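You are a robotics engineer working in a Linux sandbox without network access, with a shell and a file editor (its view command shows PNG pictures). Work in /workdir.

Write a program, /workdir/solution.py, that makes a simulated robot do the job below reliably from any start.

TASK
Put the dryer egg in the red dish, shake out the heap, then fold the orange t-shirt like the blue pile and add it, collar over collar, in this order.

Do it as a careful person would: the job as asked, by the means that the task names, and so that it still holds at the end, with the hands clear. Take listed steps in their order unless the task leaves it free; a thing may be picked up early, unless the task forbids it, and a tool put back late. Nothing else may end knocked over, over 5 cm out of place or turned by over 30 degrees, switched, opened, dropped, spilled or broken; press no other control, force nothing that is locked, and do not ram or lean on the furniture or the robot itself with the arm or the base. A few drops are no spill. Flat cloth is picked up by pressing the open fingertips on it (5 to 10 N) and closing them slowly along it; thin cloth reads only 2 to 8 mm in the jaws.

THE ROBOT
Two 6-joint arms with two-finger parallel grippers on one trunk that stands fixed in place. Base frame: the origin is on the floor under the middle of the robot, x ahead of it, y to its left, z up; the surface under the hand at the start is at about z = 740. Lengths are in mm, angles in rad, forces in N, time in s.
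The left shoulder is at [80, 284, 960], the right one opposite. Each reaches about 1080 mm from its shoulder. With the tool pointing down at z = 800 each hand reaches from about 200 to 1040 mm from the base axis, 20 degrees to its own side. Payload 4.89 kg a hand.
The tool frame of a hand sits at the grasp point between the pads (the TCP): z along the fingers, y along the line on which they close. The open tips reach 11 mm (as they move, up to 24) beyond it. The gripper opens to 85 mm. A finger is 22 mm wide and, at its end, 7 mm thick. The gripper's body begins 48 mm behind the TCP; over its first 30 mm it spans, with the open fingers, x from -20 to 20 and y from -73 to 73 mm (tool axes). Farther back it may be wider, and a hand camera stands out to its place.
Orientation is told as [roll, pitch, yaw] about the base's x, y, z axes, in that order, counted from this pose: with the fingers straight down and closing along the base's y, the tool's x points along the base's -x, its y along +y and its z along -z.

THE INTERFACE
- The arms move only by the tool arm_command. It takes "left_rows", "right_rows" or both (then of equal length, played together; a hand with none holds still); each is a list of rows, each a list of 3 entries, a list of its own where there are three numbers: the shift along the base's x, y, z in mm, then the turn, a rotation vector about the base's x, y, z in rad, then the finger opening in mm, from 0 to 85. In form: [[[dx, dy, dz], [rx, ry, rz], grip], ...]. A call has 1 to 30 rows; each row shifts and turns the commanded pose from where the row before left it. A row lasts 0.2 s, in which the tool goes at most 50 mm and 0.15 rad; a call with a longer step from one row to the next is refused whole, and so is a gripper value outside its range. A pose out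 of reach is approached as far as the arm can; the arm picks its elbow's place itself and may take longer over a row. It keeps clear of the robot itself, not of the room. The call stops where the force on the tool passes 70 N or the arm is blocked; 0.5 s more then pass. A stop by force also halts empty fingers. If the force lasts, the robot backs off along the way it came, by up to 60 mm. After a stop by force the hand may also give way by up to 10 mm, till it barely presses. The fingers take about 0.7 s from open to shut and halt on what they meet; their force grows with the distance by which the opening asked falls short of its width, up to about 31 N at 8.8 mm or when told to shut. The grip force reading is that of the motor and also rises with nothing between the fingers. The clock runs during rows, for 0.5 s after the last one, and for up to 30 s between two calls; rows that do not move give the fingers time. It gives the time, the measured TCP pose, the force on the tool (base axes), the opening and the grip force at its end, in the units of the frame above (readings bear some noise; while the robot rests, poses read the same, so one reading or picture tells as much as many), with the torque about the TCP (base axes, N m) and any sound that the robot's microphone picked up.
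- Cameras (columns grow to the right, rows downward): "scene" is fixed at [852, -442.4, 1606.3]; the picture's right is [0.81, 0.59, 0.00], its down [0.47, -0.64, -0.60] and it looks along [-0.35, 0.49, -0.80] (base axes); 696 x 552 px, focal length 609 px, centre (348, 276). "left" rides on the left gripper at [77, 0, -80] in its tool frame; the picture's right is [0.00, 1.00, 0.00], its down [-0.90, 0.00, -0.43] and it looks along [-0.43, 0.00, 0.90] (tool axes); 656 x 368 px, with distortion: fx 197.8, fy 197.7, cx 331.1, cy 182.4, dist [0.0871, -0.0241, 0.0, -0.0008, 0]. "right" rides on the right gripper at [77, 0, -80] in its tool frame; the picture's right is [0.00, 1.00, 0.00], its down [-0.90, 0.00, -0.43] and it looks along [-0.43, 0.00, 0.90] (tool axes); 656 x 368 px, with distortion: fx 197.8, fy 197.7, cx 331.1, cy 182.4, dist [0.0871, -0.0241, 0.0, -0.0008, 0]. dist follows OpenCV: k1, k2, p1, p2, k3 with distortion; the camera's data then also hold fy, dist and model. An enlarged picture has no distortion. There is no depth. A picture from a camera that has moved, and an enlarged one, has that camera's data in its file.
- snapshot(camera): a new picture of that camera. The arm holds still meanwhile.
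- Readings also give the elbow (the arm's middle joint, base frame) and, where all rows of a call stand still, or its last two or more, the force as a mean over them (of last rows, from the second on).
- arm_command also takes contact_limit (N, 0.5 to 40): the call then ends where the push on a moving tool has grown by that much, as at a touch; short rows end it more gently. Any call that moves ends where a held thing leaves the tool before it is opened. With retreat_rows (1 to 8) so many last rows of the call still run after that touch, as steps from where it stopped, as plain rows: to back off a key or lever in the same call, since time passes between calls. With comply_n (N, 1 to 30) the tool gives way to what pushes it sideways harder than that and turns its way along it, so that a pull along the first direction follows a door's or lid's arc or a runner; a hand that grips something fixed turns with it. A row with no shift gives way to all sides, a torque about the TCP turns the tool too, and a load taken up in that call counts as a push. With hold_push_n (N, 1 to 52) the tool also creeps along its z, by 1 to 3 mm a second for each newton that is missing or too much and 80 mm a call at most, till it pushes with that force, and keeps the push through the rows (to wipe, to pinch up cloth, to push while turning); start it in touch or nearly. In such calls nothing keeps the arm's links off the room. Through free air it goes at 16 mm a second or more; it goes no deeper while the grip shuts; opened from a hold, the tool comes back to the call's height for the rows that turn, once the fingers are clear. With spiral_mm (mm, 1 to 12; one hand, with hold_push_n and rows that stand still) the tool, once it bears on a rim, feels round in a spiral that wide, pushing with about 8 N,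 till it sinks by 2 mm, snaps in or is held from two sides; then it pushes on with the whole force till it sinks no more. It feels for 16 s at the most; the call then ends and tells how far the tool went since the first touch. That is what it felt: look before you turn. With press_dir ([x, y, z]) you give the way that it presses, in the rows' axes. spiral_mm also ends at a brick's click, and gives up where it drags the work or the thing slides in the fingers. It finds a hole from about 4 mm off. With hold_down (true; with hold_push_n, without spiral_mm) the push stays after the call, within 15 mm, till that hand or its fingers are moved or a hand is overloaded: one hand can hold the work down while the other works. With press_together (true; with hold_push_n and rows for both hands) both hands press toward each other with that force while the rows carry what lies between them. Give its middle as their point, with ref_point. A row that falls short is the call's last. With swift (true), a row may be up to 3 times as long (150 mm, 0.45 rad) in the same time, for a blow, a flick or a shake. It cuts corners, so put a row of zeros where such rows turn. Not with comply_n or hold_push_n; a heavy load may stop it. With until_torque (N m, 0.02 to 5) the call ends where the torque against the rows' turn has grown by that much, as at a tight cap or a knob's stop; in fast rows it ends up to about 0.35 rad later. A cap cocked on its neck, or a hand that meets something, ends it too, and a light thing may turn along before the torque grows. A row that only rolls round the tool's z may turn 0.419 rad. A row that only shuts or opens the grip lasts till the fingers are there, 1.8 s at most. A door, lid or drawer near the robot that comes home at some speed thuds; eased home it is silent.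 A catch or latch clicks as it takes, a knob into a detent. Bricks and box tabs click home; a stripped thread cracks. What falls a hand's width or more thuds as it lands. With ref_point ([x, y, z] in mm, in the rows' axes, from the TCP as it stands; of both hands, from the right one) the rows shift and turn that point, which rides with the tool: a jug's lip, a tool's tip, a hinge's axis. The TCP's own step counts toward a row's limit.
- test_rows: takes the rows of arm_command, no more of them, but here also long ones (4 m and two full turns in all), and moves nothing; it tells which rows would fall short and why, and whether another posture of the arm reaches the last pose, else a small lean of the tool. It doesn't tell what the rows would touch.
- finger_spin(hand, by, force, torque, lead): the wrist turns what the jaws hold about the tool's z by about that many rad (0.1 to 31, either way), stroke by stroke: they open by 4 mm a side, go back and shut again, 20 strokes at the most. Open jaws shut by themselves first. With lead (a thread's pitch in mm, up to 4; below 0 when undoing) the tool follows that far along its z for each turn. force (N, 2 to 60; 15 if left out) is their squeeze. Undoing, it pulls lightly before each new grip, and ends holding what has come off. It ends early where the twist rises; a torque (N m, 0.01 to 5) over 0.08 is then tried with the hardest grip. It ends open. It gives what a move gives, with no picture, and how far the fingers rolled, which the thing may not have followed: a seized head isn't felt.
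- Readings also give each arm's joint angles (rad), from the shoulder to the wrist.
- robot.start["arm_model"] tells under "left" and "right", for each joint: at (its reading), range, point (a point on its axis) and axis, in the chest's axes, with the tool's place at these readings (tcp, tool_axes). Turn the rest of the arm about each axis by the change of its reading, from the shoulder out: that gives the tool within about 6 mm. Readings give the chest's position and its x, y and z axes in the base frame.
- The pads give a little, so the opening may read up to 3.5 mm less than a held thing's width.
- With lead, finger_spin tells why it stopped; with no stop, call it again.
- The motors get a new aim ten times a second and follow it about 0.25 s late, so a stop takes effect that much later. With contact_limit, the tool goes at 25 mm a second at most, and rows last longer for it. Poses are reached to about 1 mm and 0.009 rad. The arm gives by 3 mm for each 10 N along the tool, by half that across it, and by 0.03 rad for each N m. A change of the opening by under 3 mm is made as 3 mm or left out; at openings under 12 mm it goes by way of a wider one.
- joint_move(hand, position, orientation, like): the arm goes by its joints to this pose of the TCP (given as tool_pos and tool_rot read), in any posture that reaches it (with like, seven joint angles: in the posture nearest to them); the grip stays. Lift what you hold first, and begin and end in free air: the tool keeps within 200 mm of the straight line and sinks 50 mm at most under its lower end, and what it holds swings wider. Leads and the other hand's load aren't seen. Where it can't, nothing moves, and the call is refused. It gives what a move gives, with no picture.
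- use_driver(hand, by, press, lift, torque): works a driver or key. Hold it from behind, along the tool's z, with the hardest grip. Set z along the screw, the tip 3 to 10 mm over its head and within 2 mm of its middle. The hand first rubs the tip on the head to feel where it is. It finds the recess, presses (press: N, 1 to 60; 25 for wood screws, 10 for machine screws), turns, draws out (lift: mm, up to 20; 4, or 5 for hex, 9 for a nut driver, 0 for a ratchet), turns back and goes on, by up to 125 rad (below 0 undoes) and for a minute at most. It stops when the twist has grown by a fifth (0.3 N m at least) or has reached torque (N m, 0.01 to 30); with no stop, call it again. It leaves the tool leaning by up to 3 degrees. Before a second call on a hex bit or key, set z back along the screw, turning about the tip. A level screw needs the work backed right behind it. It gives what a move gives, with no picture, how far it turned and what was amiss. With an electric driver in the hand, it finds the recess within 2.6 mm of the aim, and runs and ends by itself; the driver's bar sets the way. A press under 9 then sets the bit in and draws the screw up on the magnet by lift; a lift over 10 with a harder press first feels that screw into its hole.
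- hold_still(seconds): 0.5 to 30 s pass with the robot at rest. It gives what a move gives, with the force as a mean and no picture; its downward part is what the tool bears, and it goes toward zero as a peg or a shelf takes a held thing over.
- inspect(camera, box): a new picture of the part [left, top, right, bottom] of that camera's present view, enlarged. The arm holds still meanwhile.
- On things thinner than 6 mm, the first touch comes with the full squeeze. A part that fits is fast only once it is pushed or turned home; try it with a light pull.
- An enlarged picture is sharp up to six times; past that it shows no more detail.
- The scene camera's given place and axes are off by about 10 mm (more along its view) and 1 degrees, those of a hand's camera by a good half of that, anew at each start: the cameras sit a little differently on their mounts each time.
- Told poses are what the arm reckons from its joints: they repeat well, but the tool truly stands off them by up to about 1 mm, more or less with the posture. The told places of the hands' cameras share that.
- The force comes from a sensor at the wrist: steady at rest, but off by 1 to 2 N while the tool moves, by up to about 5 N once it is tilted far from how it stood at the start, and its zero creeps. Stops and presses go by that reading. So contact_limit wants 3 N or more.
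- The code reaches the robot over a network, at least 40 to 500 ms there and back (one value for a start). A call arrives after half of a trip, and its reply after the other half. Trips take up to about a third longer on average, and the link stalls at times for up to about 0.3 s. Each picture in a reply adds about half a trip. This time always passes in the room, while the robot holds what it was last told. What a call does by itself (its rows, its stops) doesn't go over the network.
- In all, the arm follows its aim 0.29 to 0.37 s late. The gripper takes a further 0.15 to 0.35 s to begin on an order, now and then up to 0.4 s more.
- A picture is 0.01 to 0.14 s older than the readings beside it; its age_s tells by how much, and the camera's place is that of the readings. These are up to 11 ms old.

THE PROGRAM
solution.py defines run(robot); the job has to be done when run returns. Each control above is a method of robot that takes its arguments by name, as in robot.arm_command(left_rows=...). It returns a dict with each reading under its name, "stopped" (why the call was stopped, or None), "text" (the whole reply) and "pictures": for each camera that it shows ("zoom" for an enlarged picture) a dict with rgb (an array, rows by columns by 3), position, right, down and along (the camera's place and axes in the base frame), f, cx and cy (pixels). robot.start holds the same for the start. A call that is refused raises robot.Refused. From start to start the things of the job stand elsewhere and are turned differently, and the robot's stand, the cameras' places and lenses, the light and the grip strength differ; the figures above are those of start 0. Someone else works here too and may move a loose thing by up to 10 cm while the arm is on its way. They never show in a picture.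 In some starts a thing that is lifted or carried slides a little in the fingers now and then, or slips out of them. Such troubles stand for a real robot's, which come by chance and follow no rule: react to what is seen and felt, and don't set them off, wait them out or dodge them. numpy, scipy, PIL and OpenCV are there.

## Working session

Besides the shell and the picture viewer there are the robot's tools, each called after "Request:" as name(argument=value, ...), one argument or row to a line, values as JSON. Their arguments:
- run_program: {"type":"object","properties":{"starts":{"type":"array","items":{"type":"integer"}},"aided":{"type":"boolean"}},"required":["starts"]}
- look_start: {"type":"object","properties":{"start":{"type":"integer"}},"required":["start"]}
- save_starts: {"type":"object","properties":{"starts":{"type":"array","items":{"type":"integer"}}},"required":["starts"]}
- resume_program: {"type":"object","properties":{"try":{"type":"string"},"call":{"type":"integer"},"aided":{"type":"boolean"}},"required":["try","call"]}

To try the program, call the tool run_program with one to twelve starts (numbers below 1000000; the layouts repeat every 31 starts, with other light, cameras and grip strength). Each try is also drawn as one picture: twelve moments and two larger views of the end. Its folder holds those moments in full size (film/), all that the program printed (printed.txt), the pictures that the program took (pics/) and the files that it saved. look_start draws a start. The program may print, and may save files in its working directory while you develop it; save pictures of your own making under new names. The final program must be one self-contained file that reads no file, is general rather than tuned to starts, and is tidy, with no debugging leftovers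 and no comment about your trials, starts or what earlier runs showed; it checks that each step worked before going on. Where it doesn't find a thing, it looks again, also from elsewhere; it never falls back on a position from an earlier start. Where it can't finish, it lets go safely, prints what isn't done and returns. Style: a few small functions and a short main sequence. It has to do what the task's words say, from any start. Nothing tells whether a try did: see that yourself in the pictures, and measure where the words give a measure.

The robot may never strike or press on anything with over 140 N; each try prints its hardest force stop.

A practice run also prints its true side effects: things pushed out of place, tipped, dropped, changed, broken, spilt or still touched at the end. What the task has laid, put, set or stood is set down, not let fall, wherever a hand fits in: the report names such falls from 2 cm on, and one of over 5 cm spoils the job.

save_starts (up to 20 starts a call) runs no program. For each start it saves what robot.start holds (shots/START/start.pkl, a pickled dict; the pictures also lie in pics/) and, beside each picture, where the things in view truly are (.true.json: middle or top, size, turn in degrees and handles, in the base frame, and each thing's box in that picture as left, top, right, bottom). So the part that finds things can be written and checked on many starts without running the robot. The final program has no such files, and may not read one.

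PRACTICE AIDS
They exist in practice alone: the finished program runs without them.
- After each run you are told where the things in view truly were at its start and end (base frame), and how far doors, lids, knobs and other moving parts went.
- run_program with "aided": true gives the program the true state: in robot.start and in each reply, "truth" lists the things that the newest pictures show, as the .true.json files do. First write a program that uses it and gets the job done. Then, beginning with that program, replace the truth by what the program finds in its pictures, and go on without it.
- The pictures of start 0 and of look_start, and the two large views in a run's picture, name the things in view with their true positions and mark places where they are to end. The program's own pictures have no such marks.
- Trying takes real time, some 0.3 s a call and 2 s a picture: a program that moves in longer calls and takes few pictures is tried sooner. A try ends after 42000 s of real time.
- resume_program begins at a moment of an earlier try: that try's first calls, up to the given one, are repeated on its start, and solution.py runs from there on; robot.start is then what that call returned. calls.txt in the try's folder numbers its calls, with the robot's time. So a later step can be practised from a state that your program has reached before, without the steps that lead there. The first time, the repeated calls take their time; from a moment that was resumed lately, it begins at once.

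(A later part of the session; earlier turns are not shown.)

View /workdir/tmp/v.png

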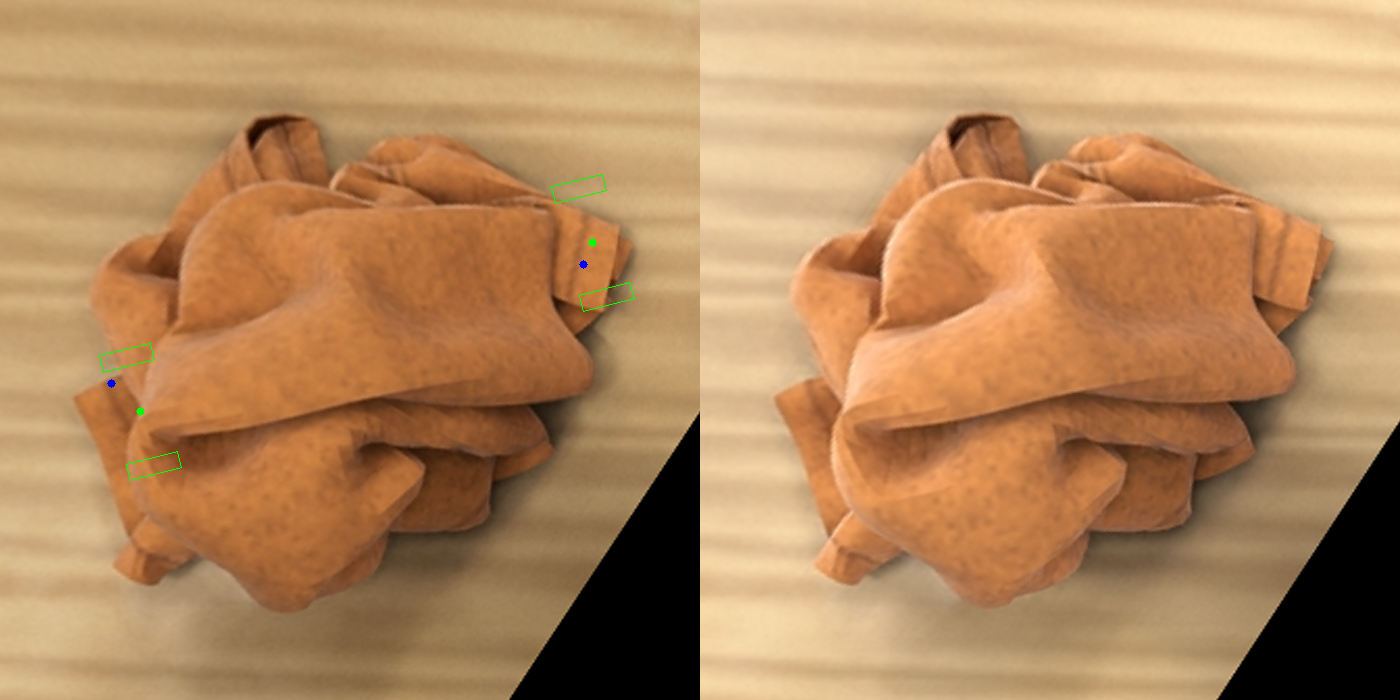

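```bash
cd /workdir; ls; wc -l core.py solution.py dev.py mock.py; cat core.py
```

```text
__pycache__
core.py
dev.py
lib.py
mock.py
mont.py
mont2.py
pics
runs
shots
solution.py
start0
tmp
  344 core.py
   76 solution.py
   38 dev.py
   59 mock.py
  517 total
import itertools

import cv2
import numpy as np
from scipy import ndimage
from scipy.optimize import least_squares
from scipy.spatial.distance import cdist
from scipy.spatial.transform import Rotation

HANDS = ("left", "right")
SIDE = {"left": 1, "right": -1}
X, Y, Z = np.eye(3)

WOOD, EGG, DISH, PILE, SHIRT, GREY, DARK = range(7)
# log(R/G) and log(G/B) of each kind of surface, less those of the table.
TINTS = np.array([(0, 0), (.03, -.75), (.58, -.23), (-.45, -.58), (.26, .21), (-.19, -.31)])


class Trouble(Exception):
    """A step did not work."""


def unit(v):
    return v / np.linalg.norm(v)


def flat(v):
    return v * (1, 1, 0)


def heading(angle):
    return np.array([np.cos(angle), np.sin(angle), 0])


def bearing(v):
    return np.arctan2(v[1], v[0])


def left_of(v):
    return np.cross(Z, v)


def pose(tip, yaw=0.0, roll=0.0, lean=0.0, grip=0.0):
    """Place of the shut fingertips, the hand's turn and its opening.

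    At yaw 0 the fingers close along y; roll points them toward y, lean toward x.
    """
    return np.array([*tip, yaw, roll, lean, grip], float)


def tool(p):
    """TCP and rotation for a pose."""
    turn = Rotation.from_euler("ZXY", p[3:6] * (1, 1, -1))
    return p[:3] + turn.apply(24 * Z), turn


def shortening(opening):
    """How far the fingertips stand back at this opening from where they are when shut."""
    return 56.1 - np.sqrt(57.15 ** 2 - (opening / 2 - 5) ** 2)


def arm(hand, p):
    """The reach left over at a pose, and balls (x, y, z, radius) that cover the arm there."""
    tcp, turn = tool(p)
    ahead, across, back = turn.as_matrix().T
    side = SIDE[hand]
    shoulder, wrist = np.array([60, 420 * side, 220]), tcp + 242 * back
    away = flat(wrist - shoulder)
    radial = heading(bearing(away) + side * np.arcsin(min(1, 134 / np.linalg.norm(away))))
    offset = side * left_of(radial)
    link = unit(np.cross(left_of(radial), back))
    knuckle = wrist - 100 * link
    r, z = (knuckle - shoulder) @ radial, knuckle[2] - shoulder[2]
    span = np.hypot(r, z)
    rise = np.arctan2(z, r) + np.arccos(np.clip((span ** 2 + 425 ** 2 - 392 ** 2) / (850 * span), -1, 1))
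    elbow = shoulder + 425 * (np.cos(rise) * radial + np.sin(rise) * Z)
    limbs = [(shoulder - 138 * offset, elbow - 138 * offset, 58), (elbow, knuckle + 127 * offset, 48),
             (knuckle + 127 * offset, knuckle, 45), (knuckle, wrist, 45), (wrist + 50 * back, tcp + 100 * back, 45),
             (tcp + 65 * back - 45 * across, tcp + 65 * back + 45 * across, 28),
             (tcp + 85 * back, tcp + 85 * back - 77 * ahead, 25), (tcp + 60 * back, tcp, 20)]
    balls = np.vstack([np.linspace([*a, r], [*b, r], 9) for a, b, r in limbs])
    return 817 - span, balls


def within_reach(choices):
    """Picks one pose for each hand, the earlier the better, so that the arms reach and keep apart."""
    rated = [[(p, rank, *arm(hand, p)) for rank, p in enumerate(poses)] for hand, poses in choices.items()]

    def cost(combination):
        total = sum(rank + max(0, 20 - spare) for _, rank, spare, _ in combination)
        if len(combination) == 2:
            a, b = (entry[3] for entry in combination)
            total += max(0, 35 - (cdist(a[:, :3], b[:, :3]) - a[:, 3:] - b[:, 3]).min())
        return total

    return {hand: entry[0] for hand, entry in zip(choices, min(itertools.product(*rated), key=cost))}


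def tilted(hand, p, level):
    """The pose with the fingers ever more tilted away from the shoulder; `level` keeps its roll."""
    away = unit(flat(p[:3] - (60, 420 * SIDE[hand], 0)))
    roll, lean = away @ left_of(heading(p[3])), away @ heading(p[3])
    if level:
        roll, lean = 0, np.copysign(0.65, lean)
    return [p + pose(11 * abs(np.sin(t * lean)) * Z, 0, t * roll, t * lean) for t in np.arange(0, 1.01, 0.1)]


def project(picture, points):
    d = points - picture["position"]
    depth = d @ picture["along"]
    depth = np.where(depth > 1, depth, np.nan)
    x, y = d @ picture["right"] / depth, d @ picture["down"] / depth
    if picture.get("dist") is not None:
        k1, k2, p1, p2, k3 = picture["dist"]
        r2 = np.where(x * x + y * y < 3.2, x * x + y * y, np.nan)
        k = 1 + k1 * r2 + k2 * r2 ** 2 + k3 * r2 ** 3
        x, y = x * k + 2 * p1 * x * y + p2 * (r2 + 2 * x * x), y * k + p1 * (r2 + 2 * y * y) + 2 * p2 * x * y
    return np.stack([picture["cx"] + picture["f"] * x, picture["cy"] + picture.get("fy", picture["f"]) * y], -1)


def remounted(picture, error):
    """The picture with its camera shifted and turned in its own axes."""
    axes = np.array([picture["right"], picture["down"], picture["along"]]).T
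    right, down, along = (axes @ Rotation.from_rotvec(error[3:]).as_matrix()).T
    return dict(picture, position=picture["position"] + axes @ error[:3], right=right, down=down, along=along)


def tint(rgb):
    logs = np.log(cv2.GaussianBlur(rgb.astype(np.float32), (0, 0), 0.8) + 4)
    return logs[..., :2] - logs[..., 1:]


def classify(rgb, wood):
    shade = tint(rgb) - wood
    for _ in range(2):
        kinds = np.linalg.norm(shade[..., None, :] - TINTS, axis=-1).argmin(-1)
        kinds[rgb.max(-1) < 55] = DARK
        if (kinds == WOOD).any():
            shade = shade - np.median(shade[kinds == WOOD], 0)
    return kinds


def largest(mask):
    labels, count = ndimage.label(ndimage.binary_opening(mask))
    if not count:
        return labels > 0
    return ndimage.binary_fill_holes(labels == 1 + np.bincount(labels.ravel())[1:].argmax())


def plan_view(picture, centre, half, step):
    """The picture laid onto the level plane through `centre`: grid points and their colours."""
    ticks = np.arange(half, -half, -step)
    points = centre + ticks[:, None, None] * X + ticks[None, :, None] * Y
    pixels = np.nan_to_num(project(picture, points), nan=-9).astype(np.float32)
    return points, cv2.remap(picture["rgb"], pixels[..., 0], pixels[..., 1], cv2.INTER_LINEAR)


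def rectangle(points, roughly):
    """Centre, axis nearest to `roughly`, and (length, width) of the least box round the points."""
    centre, _, degrees = cv2.minAreaRect(points[:, :2].astype(np.float32))
    axis = max((heading(np.radians(degrees + 90 * k)) for k in range(4)), key=lambda v: v @ roughly)
    return np.array([*centre, 0]), axis, (np.ptp(points @ axis), np.ptp(points @ left_of(axis)))


def edge(points, through, outward, band=10):
    """Where the line from `through` along `outward` leaves the points."""
    near = points[np.abs((points - through) @ left_of(outward)) < band]
    if not len(near):
        raise Trouble("the cloth is not where its edge should be")
    return through + outward * np.percentile((near - through) @ outward, 99.5)


class Cell:
    """The robot with what it has learnt of its surroundings. Heights count from the table top."""

    def __init__(self, robot):
        self.robot = robot
        self.state = dict(robot.start)
        self.table = 740.0
        self.mount = np.zeros(6)
        self.wood = np.array([0.19, 0.31])
        self.aim = {hand: pose((0, 0, 0), grip=self.state[hand + "_gripper_width"]).clip(0, 85) for hand in HANDS}
        self.take_measured_poses(HANDS)

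    def take_measured_poses(self, hands):
        for hand in hands:
            turn = Rotation.from_euler("xyz", self.state[hand + "_tool_rot"])
            yaw, roll, pitch = turn.as_euler("ZXY")
            yaw += 2 * np.pi * np.round((self.aim[hand][3] - yaw) / (2 * np.pi))
            tip = self.state[hand + "_tool_pos"] - turn.apply(24 * Z) - self.table * Z
            self.aim[hand] = pose(tip, yaw, roll, -pitch, self.aim[hand][6])

    def go(self, *steps, pace=49, **options):
        """Runs through steps {hand: pose}. Gives the reason if the robot stopped early, else None."""
        hands = [hand for hand in HANDS if any(hand in step for step in steps)]
        rows = {hand: [] for hand in hands}
        for step in steps:
            count = 1
            for hand, p in step.items():
                change = p - self.aim[hand]
                twist = np.abs(change[3:6]).sum()
                count = max(count, (np.linalg.norm(change[:3]) + 24 * twist) / pace,
                            twist / (0.44 if options.get("swift") else 0.147))
            for hand in hands:
                goal = step.get(hand, self.aim[hand])
                path = [tool(p) for p in np.linspace(self.aim[hand], goal, int(np.ceil(count)) + 1)]
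                rows[hand] += [[(b - a).tolist(), (s * r.inv()).as_rotvec().tolist(), goal[6]]
                               for (a, r), (b, s) in zip(path, path[1:])]
                self.aim[hand] = goal
        for first in range(0, len(rows[hands[0]]), 30):
            self.state.update(self.robot.arm_command(
                **{hand + "_rows": rows[hand][first:first + 30] for hand in hands}, **options))
            reason = self.state["stopped"] or ("out of reach" if "out of reach" in self.state["text"] else None)
            if reason:
                self.take_measured_poses(hands)
                return reason
        return None

    def move(self, *steps, level=False, **options):
        """Like go, with the hands tilted as far as reach needs. An early stop is trouble."""
        steps = [within_reach({hand: tilted(hand, p, level) for hand, p in step.items()}) for step in steps]
        reason = self.go(*steps, **options)
        if reason:
            raise Trouble(reason)

    def shifted(self, hand, shift=0 * Z, grip=None):
        p = self.aim[hand] + pose(shift)
        p[6] = p[6] if grip is None else grip
        return p

    def parked(self, hand):
        return pose((380, 540 * SIDE[hand], 280), self.aim[hand][3], grip=self.aim[hand][6])

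    def photograph(self, target, distance, yaw=None, lean=0.0):
        """An enlarged picture from the right hand with the target in its middle."""
        yaw = bearing(target - (60, -420, 0)) if yaw is None else yaw
        views = []
        for tilt in np.arange(lean, 0.9, 0.1):
            ahead, _, back = tool(pose(target, yaw, lean=tilt))[1].as_matrix().T
            views.append(pose(target + (0.985 * distance - 104) * back + (77 - 0.17 * distance) * ahead,
                              yaw, lean=tilt, grip=85))
        self.go(dict(within_reach({"right": views}), left=self.parked("left")))
        picture = self.robot.inspect(camera="right", box=[150, 0, 510, 230])["pictures"]["zoom"]
        return dict(picture, position=picture["position"] - self.table * Z)

    def find(self, kind, near, distance=600):
        """The points that the largest thing of this kind covers in the level plane through `near`."""
        picture = remounted(self.photograph(near, distance), self.mount)
        points, rgb = plan_view(picture, near, 0.7 * distance, distance / 400)
        return points[largest(classify(rgb, self.wood) == kind)]

    def pinch(self, grips, opening=42, above=70):
        """Takes cloth at {hand: (point, yaw)}: presses the open fingertips down there and shuts them."""
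        low = within_reach({hand: tilted(hand, pose(flat(point) - shortening(opening) * Z, yaw, grip=opening), True)
                            for hand, (point, yaw) in grips.items()})
        reason = self.go(*({hand: p + pose(height * Z) for hand, p in low.items()} for height in (above, 12, 0)))
        if reason:
            raise Trouble(reason)
        self.go({hand: self.shifted(hand, grip=0) for hand in grips})
        if any(self.state[hand + "_gripper_width"] < 1.5 for hand in grips):
            raise Trouble("the fingers shut on nothing")

    def let_go(self, hands, opening=45):
        """Opens the fingers and draws them back along their own line."""
        self.go({hand: self.shifted(hand, grip=opening) for hand in hands})
        self.go({hand: self.shifted(hand, tool(self.aim[hand])[1].apply(70 * Z)) for hand in hands})


def calibrate(cell, egg):
    """Finds how the right camera really sits on its mount by seeing the egg from several sides."""
    toward = bearing(egg - (60, -420, 0))
    sightings = []
    for turn, distance, lean, aside in ((-1.5, 420, 0, 0), (-1.5, 220, -.4, 0), (0, 420, 0, 130),
                                        (1.5, 220, .3, 0), (1.5, 420, 0, 0), (0, 420, .3, -130)):
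        picture = cell.photograph(egg + aside * left_of(heading(toward)), distance, toward + turn, lean)
        rows, columns = np.nonzero(largest(classify(picture["rgb"], cell.wood) == EGG))
        rays = np.column_stack([columns - picture["cx"], rows - picture["cy"], 0 * rows + picture["f"]])
        ray = (rays / np.linalg.norm(rays, axis=1, keepdims=True) ** 4).sum(0)
        sightings.append((picture, ray[:2] / ray[2] * picture["f"] + (picture["cx"], picture["cy"])))

    def misfit(x):
        misses = [2 * (project(remounted(picture, x[:6]), x[6:]) - pixel) for picture, pixel in sightings]
        return np.concatenate([*misses, x[:3] / 4, x[3:6] / 0.007])

    fit = least_squares(misfit, [*np.zeros(6), *egg], x_scale=[1, 1, 1, .002, .002, .002, 1, 1, 1])
    cell.mount = fit.x[:6]
    return fit


def yaw_across(hand, line):
    """The yaw at which the fingers close along `line` with the camera toward the hand's own side."""
    middle = -0.6 * SIDE[hand]
    return (bearing(line) - middle) % np.pi + middle - np.pi / 2


def fold(cell, edges, crease, outward, opening=42, inset=4, loop=7, drop=8, tilt=0.5, arch=0.85, dragged=8):
    """Takes the cloth's edge at {hand: point} and lays it over the crease line."""
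    yaws = {hand: yaw_across(hand, outward) for hand in edges}
    cell.pinch({hand: (point - inset * outward, yaws[hand]) for hand, point in edges.items()}, opening)
    steps = [{} for _ in range(4)]
    for hand, point in edges.items():
        flap = (point - crease) @ outward - inset - dragged
        hinge = flat(point) - (inset + flap) * outward
        roll = tilt * left_of(heading(yaws[hand])) @ outward
        arc = ((0.6 * flap, 0.7 * arch * flap), (0, arch * flap), (-0.6 * flap, 0.6 * arch * flap + drop),
               (loop + opening / 2 - dragged - flap, drop))
        for k, (out, up) in enumerate(arc):
            steps[k][hand] = pose(hinge + out * outward + up * Z, yaws[hand], roll * k / 3)
    cell.move(*steps, level=True, pace=35)
    cell.let_go(edges)


def corners(points, end):
    """The left and the right corner of the cloth's end that lies toward `end`, seen along it."""
    return [flat(points[np.argsort(points @ (end + side * left_of(end)))[-4:]].mean(0)) for side in (1, -1)]


def collar(points, end):
    """The middle of the cloth's end that lies toward `end`, as far out as that end reaches."""
    reach = np.percentile(points @ end, 99.9)
    middle = flat(points[points @ end > reach - 20].mean(0))
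    return middle + (reach - middle @ end) * end


def nearest_turn(angle, period, near):
    return (angle - near + period / 2) % period + near - period / 2


def put_egg_in_dish(cell, egg, dish):
    rim = cell.find(DISH, flat(dish) + 24 * Z, 350)
    dish, along, _ = rectangle(rim, X)
    shell = cell.find(EGG, flat(egg) + 23 * Z, 280)
    egg = flat(shell.mean(0))
    yaw = nearest_turn(bearing(np.linalg.svd(shell - shell.mean(0), full_matrices=False)[2][0]), np.pi, 0.3)
    cell.move(*({"right": pose(egg + height * Z, yaw, grip=85)} for height in (90, 6)))
    cell.go({"right": cell.shifted("right", grip=30)})
    if cell.state["right_gripper_width"] < 36:
        raise Trouble("the fingers missed the egg")
    turned = nearest_turn(bearing(along) + np.pi / 4, np.pi / 2, yaw)
    cell.move({"right": pose(egg + 70 * Z, yaw, grip=30)},
              *({"right": pose(dish + height * Z, turned, grip=30)} for height in (70, 18)))
    cell.go({"right": cell.shifted("right", -12 * Z)}, pace=3, contact_limit=4)
    cell.let_go(["right"], 56)
    return dish
```

```bash
cd /workdir; cat solution.py; cat dev.py; cat mock.py; cat mont2.py
```

```text
import sys,os; sys.path.insert(0,'/workdir')
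import dev
from dev import log
from core import *
H=np.pi/2
def A(*a): return np.array(a,float)
def run(robot):
    V=dev.variant(); spy=dev.Spy(robot); c=Cell(spy); T=spy.T
    egg=A(*T['dryer egg']['centre'])-740*Z; sh=T['orange t-shirt']; pile=A(668,-313,42); pdir=heading(np.radians(-1))
    p=c.photograph(A(700,0,0),400); c.wood=np.median(tint(p['rgb']).reshape(-1,2),0)
    dish=put_egg_in_dish(c,egg,A(431,-332,0)); fit=calibrate(c,dish+26*Z); log('cal',fit.x[:3],np.degrees(fit.x[3:6]),fit.x[6:],np.abs(fit.fun[:12]).max())
    SB,SA=flat(np.array(sh['own_corners'][2:])); u=unit(SA-SB); ang=bearing(u)
    c.find(SHIRT,(SA+SB)/2+4*Z,350)
    a=SA+A(-12,-12,0); b=SB+A(8,0,0)-4*u
    c.go(dict(right=pose((560,100,260),ang,grip=40)))
    c.pinch(dict(left=(a,ang-np.pi),right=(b,ang)),40,140)
    y=215; EDGE=355
    def both(x,z,hw): return dict(left=pose((x,y+hw,z),-H),right=pose((x,y-hw,z),H))
    c.move(dict(left=pose(a+u*30+140*Z,ang-np.pi),right=pose(b-u*30+140*Z,ang)),both(560,355,180))
    c.go(both(560,355,290),pace=10,contact_limit=3)
    hw=(c.aim['left'][1]-c.aim['right'][1])/2; log('hw',hw)
    xf=EDGE+{0:25,1:50,2:10,3:110,4:130,5:130}[V]; x=xf+8
    c.move(both(x+310,295,hw),both(x+270,245,hw),both(x+70,65,hw-3),both(x+30,25,hw-6),both(x,2,hw-10)); c.let_go(HANDS)
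    pts=c.find(SHIRT,A(xf+130,y,4)); L,R=corners(pts,X); log('hem',L,R)
    e=unit(L-R); ax=-left_of(e)
    c.pinch(dict(left=(L-4*ax-15*e,yaw_across('left',ax)),right=(R-4*ax+15*e,yaw_across('right',ax))),44)
    k=np.linalg.norm(L-R)/2-15; y=150
    def arc(d,r): return both(xf+20+r*np.cos(np.radians(d)),r*np.sin(np.radians(d)),k)
    if V<4:
        y=215; r,top={0:(265,100),1:(285,110),2:(260,95),3:(350,100)}[V]
        c.move(arc(25,260),arc(55,260),arc(85,(260+r)/2),arc(top,r),arc(top,r),arc(top,r)); spy.snapshot(camera='scene')
        y=190; c.move(arc(75,r+10),arc(50,r+40))
        y=150; end=max(EDGE+465,xf+400); c.move(both(end-70,100,k),both(end-25,25,k),both(end,0,k))
    else:
        if V==4: c.move(arc(25,260),arc(55,260),arc(90,260),arc(120,270),both(360,460,k))
        else: c.move(both(500,460,k))
        spy.snapshot(camera='scene')
        c.move(both(440,460,k),both(460,425,k),both(780,85,k),both(825,25,k),both(850,0,k))
    c.let_go(HANDS)
    half=90; xc=c.aim['left'][0]-200
    if V==5:
        pts=c.find(SHIRT,A(xc,y,4)); L,R=corners(pts,X); neck=collar(pts,-X); hem=(L+R)/2; ax=unit(hem-neck)
        E={h:edge(pts,hem-310*ax,SIDE[h]*left_of(ax)) for h in HANDS}; o={h:SIDE[h]*left_of(ax) for h in HANDS}
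        c.pinch({h:(E[h]-4*o[h],yaw_across(h,o[h])) for h in HANDS},36)
        c.move(*({h:pose(E[h]-i*o[h]+z*Z,yaw_across(h,o[h])) for h in HANDS} for i,z in((20,110),(10,75),(45,30),(60,8))),pace=25); c.let_go(HANDS)
    for hand,side in(('left',1),('right',-1)):
        pts=c.find(SHIRT,A(xc,y,4)); L,R=corners(pts,X); neck=collar(pts,-X)
        if side==1: width=np.linalg.norm(L-R)
        hem=R+unit(L-R)*width/2; ax=unit(hem-neck); out=side*left_of(ax); log('frame',L,R,neck,width,np.linalg.norm(hem-neck))
        other=HANDS[side==1]
        edges={hand:edge(pts,hem-18*ax,out),other:edge(pts,hem-315*ax,out)}; log('edges',edges)
        c.move({h:pose(p+150*Z,yaw_across(h,out),grip=42) for h,p in edges.items()},level=True)
        fold(c,edges,hem+half*out,out,tilt=0.5,drop=(8,12)[side==-1],loop=0)
    pts=c.find(SHIRT,A(xc,y,6)); L,R=corners(pts,X); neck=collar(pts,-X); hem=(L+R)/2; ax=unit(hem-neck); e=left_of(ax)
    log('strip',L,R,neck); mid=rectangle(pts,ax)[0]; mid+=ax*((neck+80*ax-mid)@ax)
    edges={h:edge(pts,mid+SIDE[h]*78*e,-ax) for h in HANDS}
    c.move({h:pose(p+150*Z+30*SIDE[h]*e,yaw_across(h,ax),grip=44) for h,p in edges.items()})
    fold(c,edges,hem-200*ax,-ax,48,inset=6,loop=5,drop=16,tilt=0.35,arch=0.92)
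    pts=c.find(SHIRT,hem-90*ax+10*Z,400); mid,ax,size=rectangle(pts,ax); e=left_of(ax); log('bundle',mid,size)
    turn=bearing(pdir)-bearing(ax); Rm=Rotation.from_euler('z',turn)
    NR=mid-(size[0]/2-12)*ax-(size[1]/2-12)*e; FR=mid+(size[0]/2-40)*ax-(size[1]/2-12)*e
    if V in(0,3): G=dict(left=(NR,unit(-ax-e)),right=(FR,unit(0.5*ax-e)))
    elif V==1: G=dict(left=(NR+15*ax,-e),right=(FR,-e))
    elif V in(2,4): G=dict(right=(NR,unit(-ax-e)))
    else: G=dict(right=(mid-10*ax-(size[1]/2-12)*e,-e))
    P={h:edge(pts,p,o)-8*o for h,(p,o) in G.items()}; W={h:(bearing(o)+H+np.pi/2)%np.pi-np.pi/2 for h,(p,o) in G.items()}
    c.move({h:pose(P[h]+150*Z,W[h],grip=50) for h in G},level=True)
    c.pinch({h:(P[h],W[h]) for h in G},50)
    goal={h:flat(pile)+Rm.apply(P[h]-mid-20*G[h][1]) for h in G}
    def at(f,z): return {h:pose(P[h]+(goal[h]-P[h])*f+z*Z,W[h]+turn*f) for h in G}
    up={0:75,1:75,2:65,3:120,4:90,5:90}[V]
    c.move(at(0.1,25),at(0.35,up),at(0.7,up),pace=30,level=True); spy.snapshot(camera='scene')
    c.move(at(0.92,65),at(1,52),pace=20,level=True)
    c.let_go(G,50)
    c.find(SHIRT,pile+10*Z,400)
    c.photograph(pile,330,0.0,0.7)
"""Logging wrapper for practice runs."""
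import sys,os,time,builtins,pickle,inspect as _i
import numpy as np, cv2, core
np.set_printoptions(precision=1,suppress=True,linewidth=200)
def log(*a):
    with open('log.txt','a') as f: builtins.print(*a,file=f)
class Spy:
    def __init__(s,robot):
        s.r=robot; s.start=robot.start; s.Refused=robot.Refused; s.t0=time.time(); s.T={}; s.n=0; s.note(robot.start)
    def note(s,r):
        seen=set()
        for t in r.get('truth',[]):
            if t['name'] not in seen: s.T[t['name']]=t; seen.add(t['name'])
    def __getattr__(s,k):
        f=getattr(s.r,k)
        def g(**kw):
            r=f(**kw); s.note(r); s.n+=1
            who='<'.join(x.function for x in _i.stack(0)[1:6] if x.function not in('go','run','<module>','move') and os.path.basename(x.filename) in('core.py','solution.py'))
            if k=='arm_command':
                notes=[l for l in r['text'].split('\n') if not l.startswith(('left_','right_','clock','chest')) and 'joints allow' not in l and l!=r['stopped']]
                log(f"{s.n} [{r.get('clock')}|{time.time()-s.t0:.0f}] {who}",*[f"{h[0].upper()}{np.round(r[h+'_tool_pos']).astype(int)} r{np.round(r[h+'_tool_rot'],2).tolist()} w{r[h+'_gripper_width']} F{np.array(r[h+'_force'])}" for h in('left','right') if h+'_rows' in kw],r['stopped'] or '',*notes)
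            elif 'truth' in r and 'orange t-shirt' in s.T and k=='inspect' and 'calibrate' not in who:
                t=s.T['orange t-shirt']; log(s.n,'   shirt',{k:(np.array(v).astype(int).tolist() if isinstance(v,list) else v) for k,v in t.items() if k not in('name','box')})
            return r
        return g
_pv=core.plan_view; count=[0]
def plan_view(picture,centre,half,step):
    pts,rgb=_pv(picture,centre,half,step); count[0]+=1
    pickle.dump((pts[0,0],step,rgb),open(f'top_{count[0]:02d}.pkl','wb'))
    im=rgb.copy()
    for k in(0,1):
        for v in range(int(np.ceil((centre[k]-half)/100))*100,int(centre[k]+half),100):
            p=int((centre[k]+half-v)/step)
            if k==0: im[p-1,::6]=(0,0,255); cv2.putText(im,str(v),(2,p-2),0,0.4,(0,0,255),1)
            else: im[::6,p-1]=(0,0,255); cv2.putText(im,str(v),(p+2,12),0,0.4,(0,0,255),1)
    cv2.imwrite(f'top_{count[0]:02d}.png',im[...,::-1]); return pts,rgb
core.plan_view=plan_view
def variant(base=12): return (int(os.getcwd().split('start')[-1])-base)//31
"""Kinematic stand-in with a painted flat shirt: checks the code, row limits, reach and arm gaps."""
import numpy as np, pickle, json, os, sys, runpy, copy
sys.path.insert(0,'/workdir')
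import core
from scipy.spatial.transform import Rotation as Rot
from scipy.spatial.distance import cdist
class Mock:
    class Refused(Exception): pass
    def __init__(s,start):
        s.start=pickle.load(open(f'/workdir/shots/{start}/start.pkl','rb'))
        T=[]
        for c in('scene','left','right'): T+=json.load(open(f'/workdir/shots/{start}/pics/000_{c}.true.json'))['things']
        s.start['truth']=T; s.s=copy.deepcopy(s.start); s.n=0; s.t=0; s.bad=[]
    def reply(s,**k):
        r={a:b for a,b in s.s.items() if a not in('pictures','arm_model')}; r.update(text='',stopped=None,pictures={},clock=round(s.t,1)); r.update(k); return r
    def arm(s,h):
        R=Rot.from_euler('xyz',s.s[h+'_tool_rot']); e=R.as_euler('ZXY')
        p=core.pose(np.array(s.s[h+'_tool_pos'])-R.apply([0,0,24.])-[0,0,740],e[0],e[1],-e[2]); sp,b=core.arm(h,p)
        link=core.unit(b[35,:3]-b[27,:3]); fwd=R.apply([1,0,0.]); q6=np.arctan2(np.cross(link,fwd)@R.apply([0,0,-1.]),link@fwd)
        return sp,b,q6
    def arm_command(s,swift=False,contact_limit=None,**kw):
        s.n+=1; k=3 if swift else 1
        rows={h:kw[h+'_rows'] for h in('left','right') if h+'_rows' in kw}
        N=len(next(iter(rows.values()))); assert 1<=N<=30
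        stopped=None
        if contact_limit: N=min(N,2); stopped='the force on the tool changed by as much as was asked'
        worst={h:999 for h in rows}; near=999; q=0
        for i in range(N):
            for h in rows:
                d,w,g=rows[h][i]; assert np.linalg.norm(d)<=50*k and np.linalg.norm(w)<=0.15*k and 0<=g<=85,(d,w,g)
                s.s[h+'_tool_pos']=(np.array(s.s[h+'_tool_pos'])+d).tolist(); s.s[h+'_tool_rot']=(Rot.from_rotvec(w)*Rot.from_euler('xyz',s.s[h+'_tool_rot'])).as_euler('xyz').tolist(); s.s[h+'_gripper_width']=max(g,3.5)
                s.s[h+'_force']=[0,0,6]
            a={h:s.arm(h) for h in('left','right')}
            for h in rows: worst[h]=min(worst[h],a[h][0]); q=max(q,abs(a[h][2]))
            A,B=a['left'][1],a['right'][1]; near=min(near,(cdist(A[:,:3],B[:,:3])-A[:,3:]-B[:,3]).min())
        if min(worst.values())<3 or near<10 or q>2.95:
            import inspect; who='<'.join(f'{x.function}:{x.lineno}' for x in inspect.stack(0)[1:8] if x.function not in('go','g','move','dry','<module>'))
            s.bad.append(f"   call {s.n} {who}: spare {[round(v) for v in worst.values()]} gap {near:.0f} q6 {q:.2f} ends {[np.round(s.s[h+'_tool_pos']).tolist() for h in rows]}")
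        s.t+=N*0.2+0.8
        return s.reply(stopped=stopped)
    def snapshot(s,camera): return s.reply(pictures={camera:s.start['pictures'][camera]})
    def inspect(s,camera,box): return s.reply(pictures={'zoom':s.start['pictures'][camera]})
    def hold_still(s,seconds): return s.reply()
def shape(kind,hem,axis=core.X):
    import cv2
    P={'a':[(161,0),(161,215),(235,270),(235,290)],'b':[(161,0),(161,245),(195,245),(240,330),(140,390),(55,436),(0,424)],
       'strip':[(95,0),(95,414),(55,436),(0,424)],'bundle':[(95,207),(95,414),(55,436),(0,424)]}
    l=P['strip' if kind=='c' else kind]; r=P['b' if kind=='c' else kind]
    poly=np.array(l+[(-u,v) for u,v in r[::-1]]); m=np.zeros((260,260),np.uint8); cv2.fillPoly(m,[(poly/2+(130,5)).astype(np.int32)],1)
    v,u=np.nonzero(m); return np.asarray(hem,float)+((u-130)*2)[:,None]*core.left_of(axis)-((v-5)*2)[:,None]*axis
def dry(start,name,shapes=(),patch=None):
    os.makedirs(f'/workdir/tmp/dry_start{name}',exist_ok=True); os.chdir(f'/workdir/tmp/dry_start{name}'); open('log.txt','w')
    shapes=list(shapes)
    def find(c,kind,near,distance=600): c.photograph(near,distance); return shapes.pop(0)
    core.Cell.find=find
    class F: x=np.zeros(9); fun=np.zeros(12)
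    core.calibrate=lambda *a:F
    if patch: patch()
    m=Mock(start); runpy.run_path('/workdir/solution.py')['run'](m); print(name,'ok',m.n,'calls',round(m.t),'s'); print(*m.bad,sep='\n')
"""rows = runs, columns = chosen top views; each cropped round the orange blob"""
import sys,glob,cv2,numpy as np,re,pickle
sys.path.insert(0,'/workdir'); import core
runs=sorted(glob.glob('runs/'+sys.argv[1]),key=lambda f:[int(x) for x in re.findall(r'\d+',f)])
cols=[int(c) for c in sys.argv[2].split(',')]; S=int(sys.argv[3]); span=float(sys.argv[4]) if len(sys.argv)>4 else 540
out=[]
for r in runs:
    row=[]; fs=sorted(glob.glob(r+'/top_*.pkl'))
    for c in cols:
        try: f=fs[c-1 if c>0 else c]
        except IndexError: row.append(np.zeros((S,S,3),np.uint8)); continue
        o,step,rgb=pickle.load(open(f,'rb')); m=core.largest(core.classify(rgb,np.array([.19,.31]))==core.SHIRT)
        v,u=np.nonzero(m) if m.any() else (np.array([len(m)/2]),)*2; cv,cu=(v.min()+v.max())/2,(u.min()+u.max())/2; k=span/step/S
        im=cv2.warpAffine(rgb,np.array([[k,0,cu-k*S/2],[0,k,cv-k*S/2]]),(S,S),flags=cv2.INTER_CUBIC|cv2.WARP_INVERSE_MAP)
        for ax,cc in((0,cv),(1,cu)):
            for w in range(-1500,1500,100):
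                p=int(((o[ax]-w)/step-cc)/k+S/2)
                if 0<=p<S:
                    if ax==0: im[p,::5]=(0,0,255); cv2.putText(im,str(w),(1,p-2),0,0.33,(0,0,255),1)
                    else: im[::5,p]=(0,0,255); cv2.putText(im,str(w),(p+1,10),0,0.33,(0,0,255),1)
        t=r.split('start')[-1]+':'+f[-6:-4]; cv2.putText(im,t,(30,S-5),0,0.5,(0,0,0),3); cv2.putText(im,t,(30,S-5),0,0.5,(0,255,0),1); row.append(im)
    if any(x.any() for x in row): out.append(row)
if len(sys.argv)>5:
    n=int(sys.argv[5]); L=[x for r in out for x in r]
    while len(L)%n: L.append(L[0]*0)
    out=[L[i:i+n] for i in range(0,len(L),n)]
cv2.imwrite('tmp/v.png',np.vstack([np.hstack(r) for r in out])[...,::-1])
```

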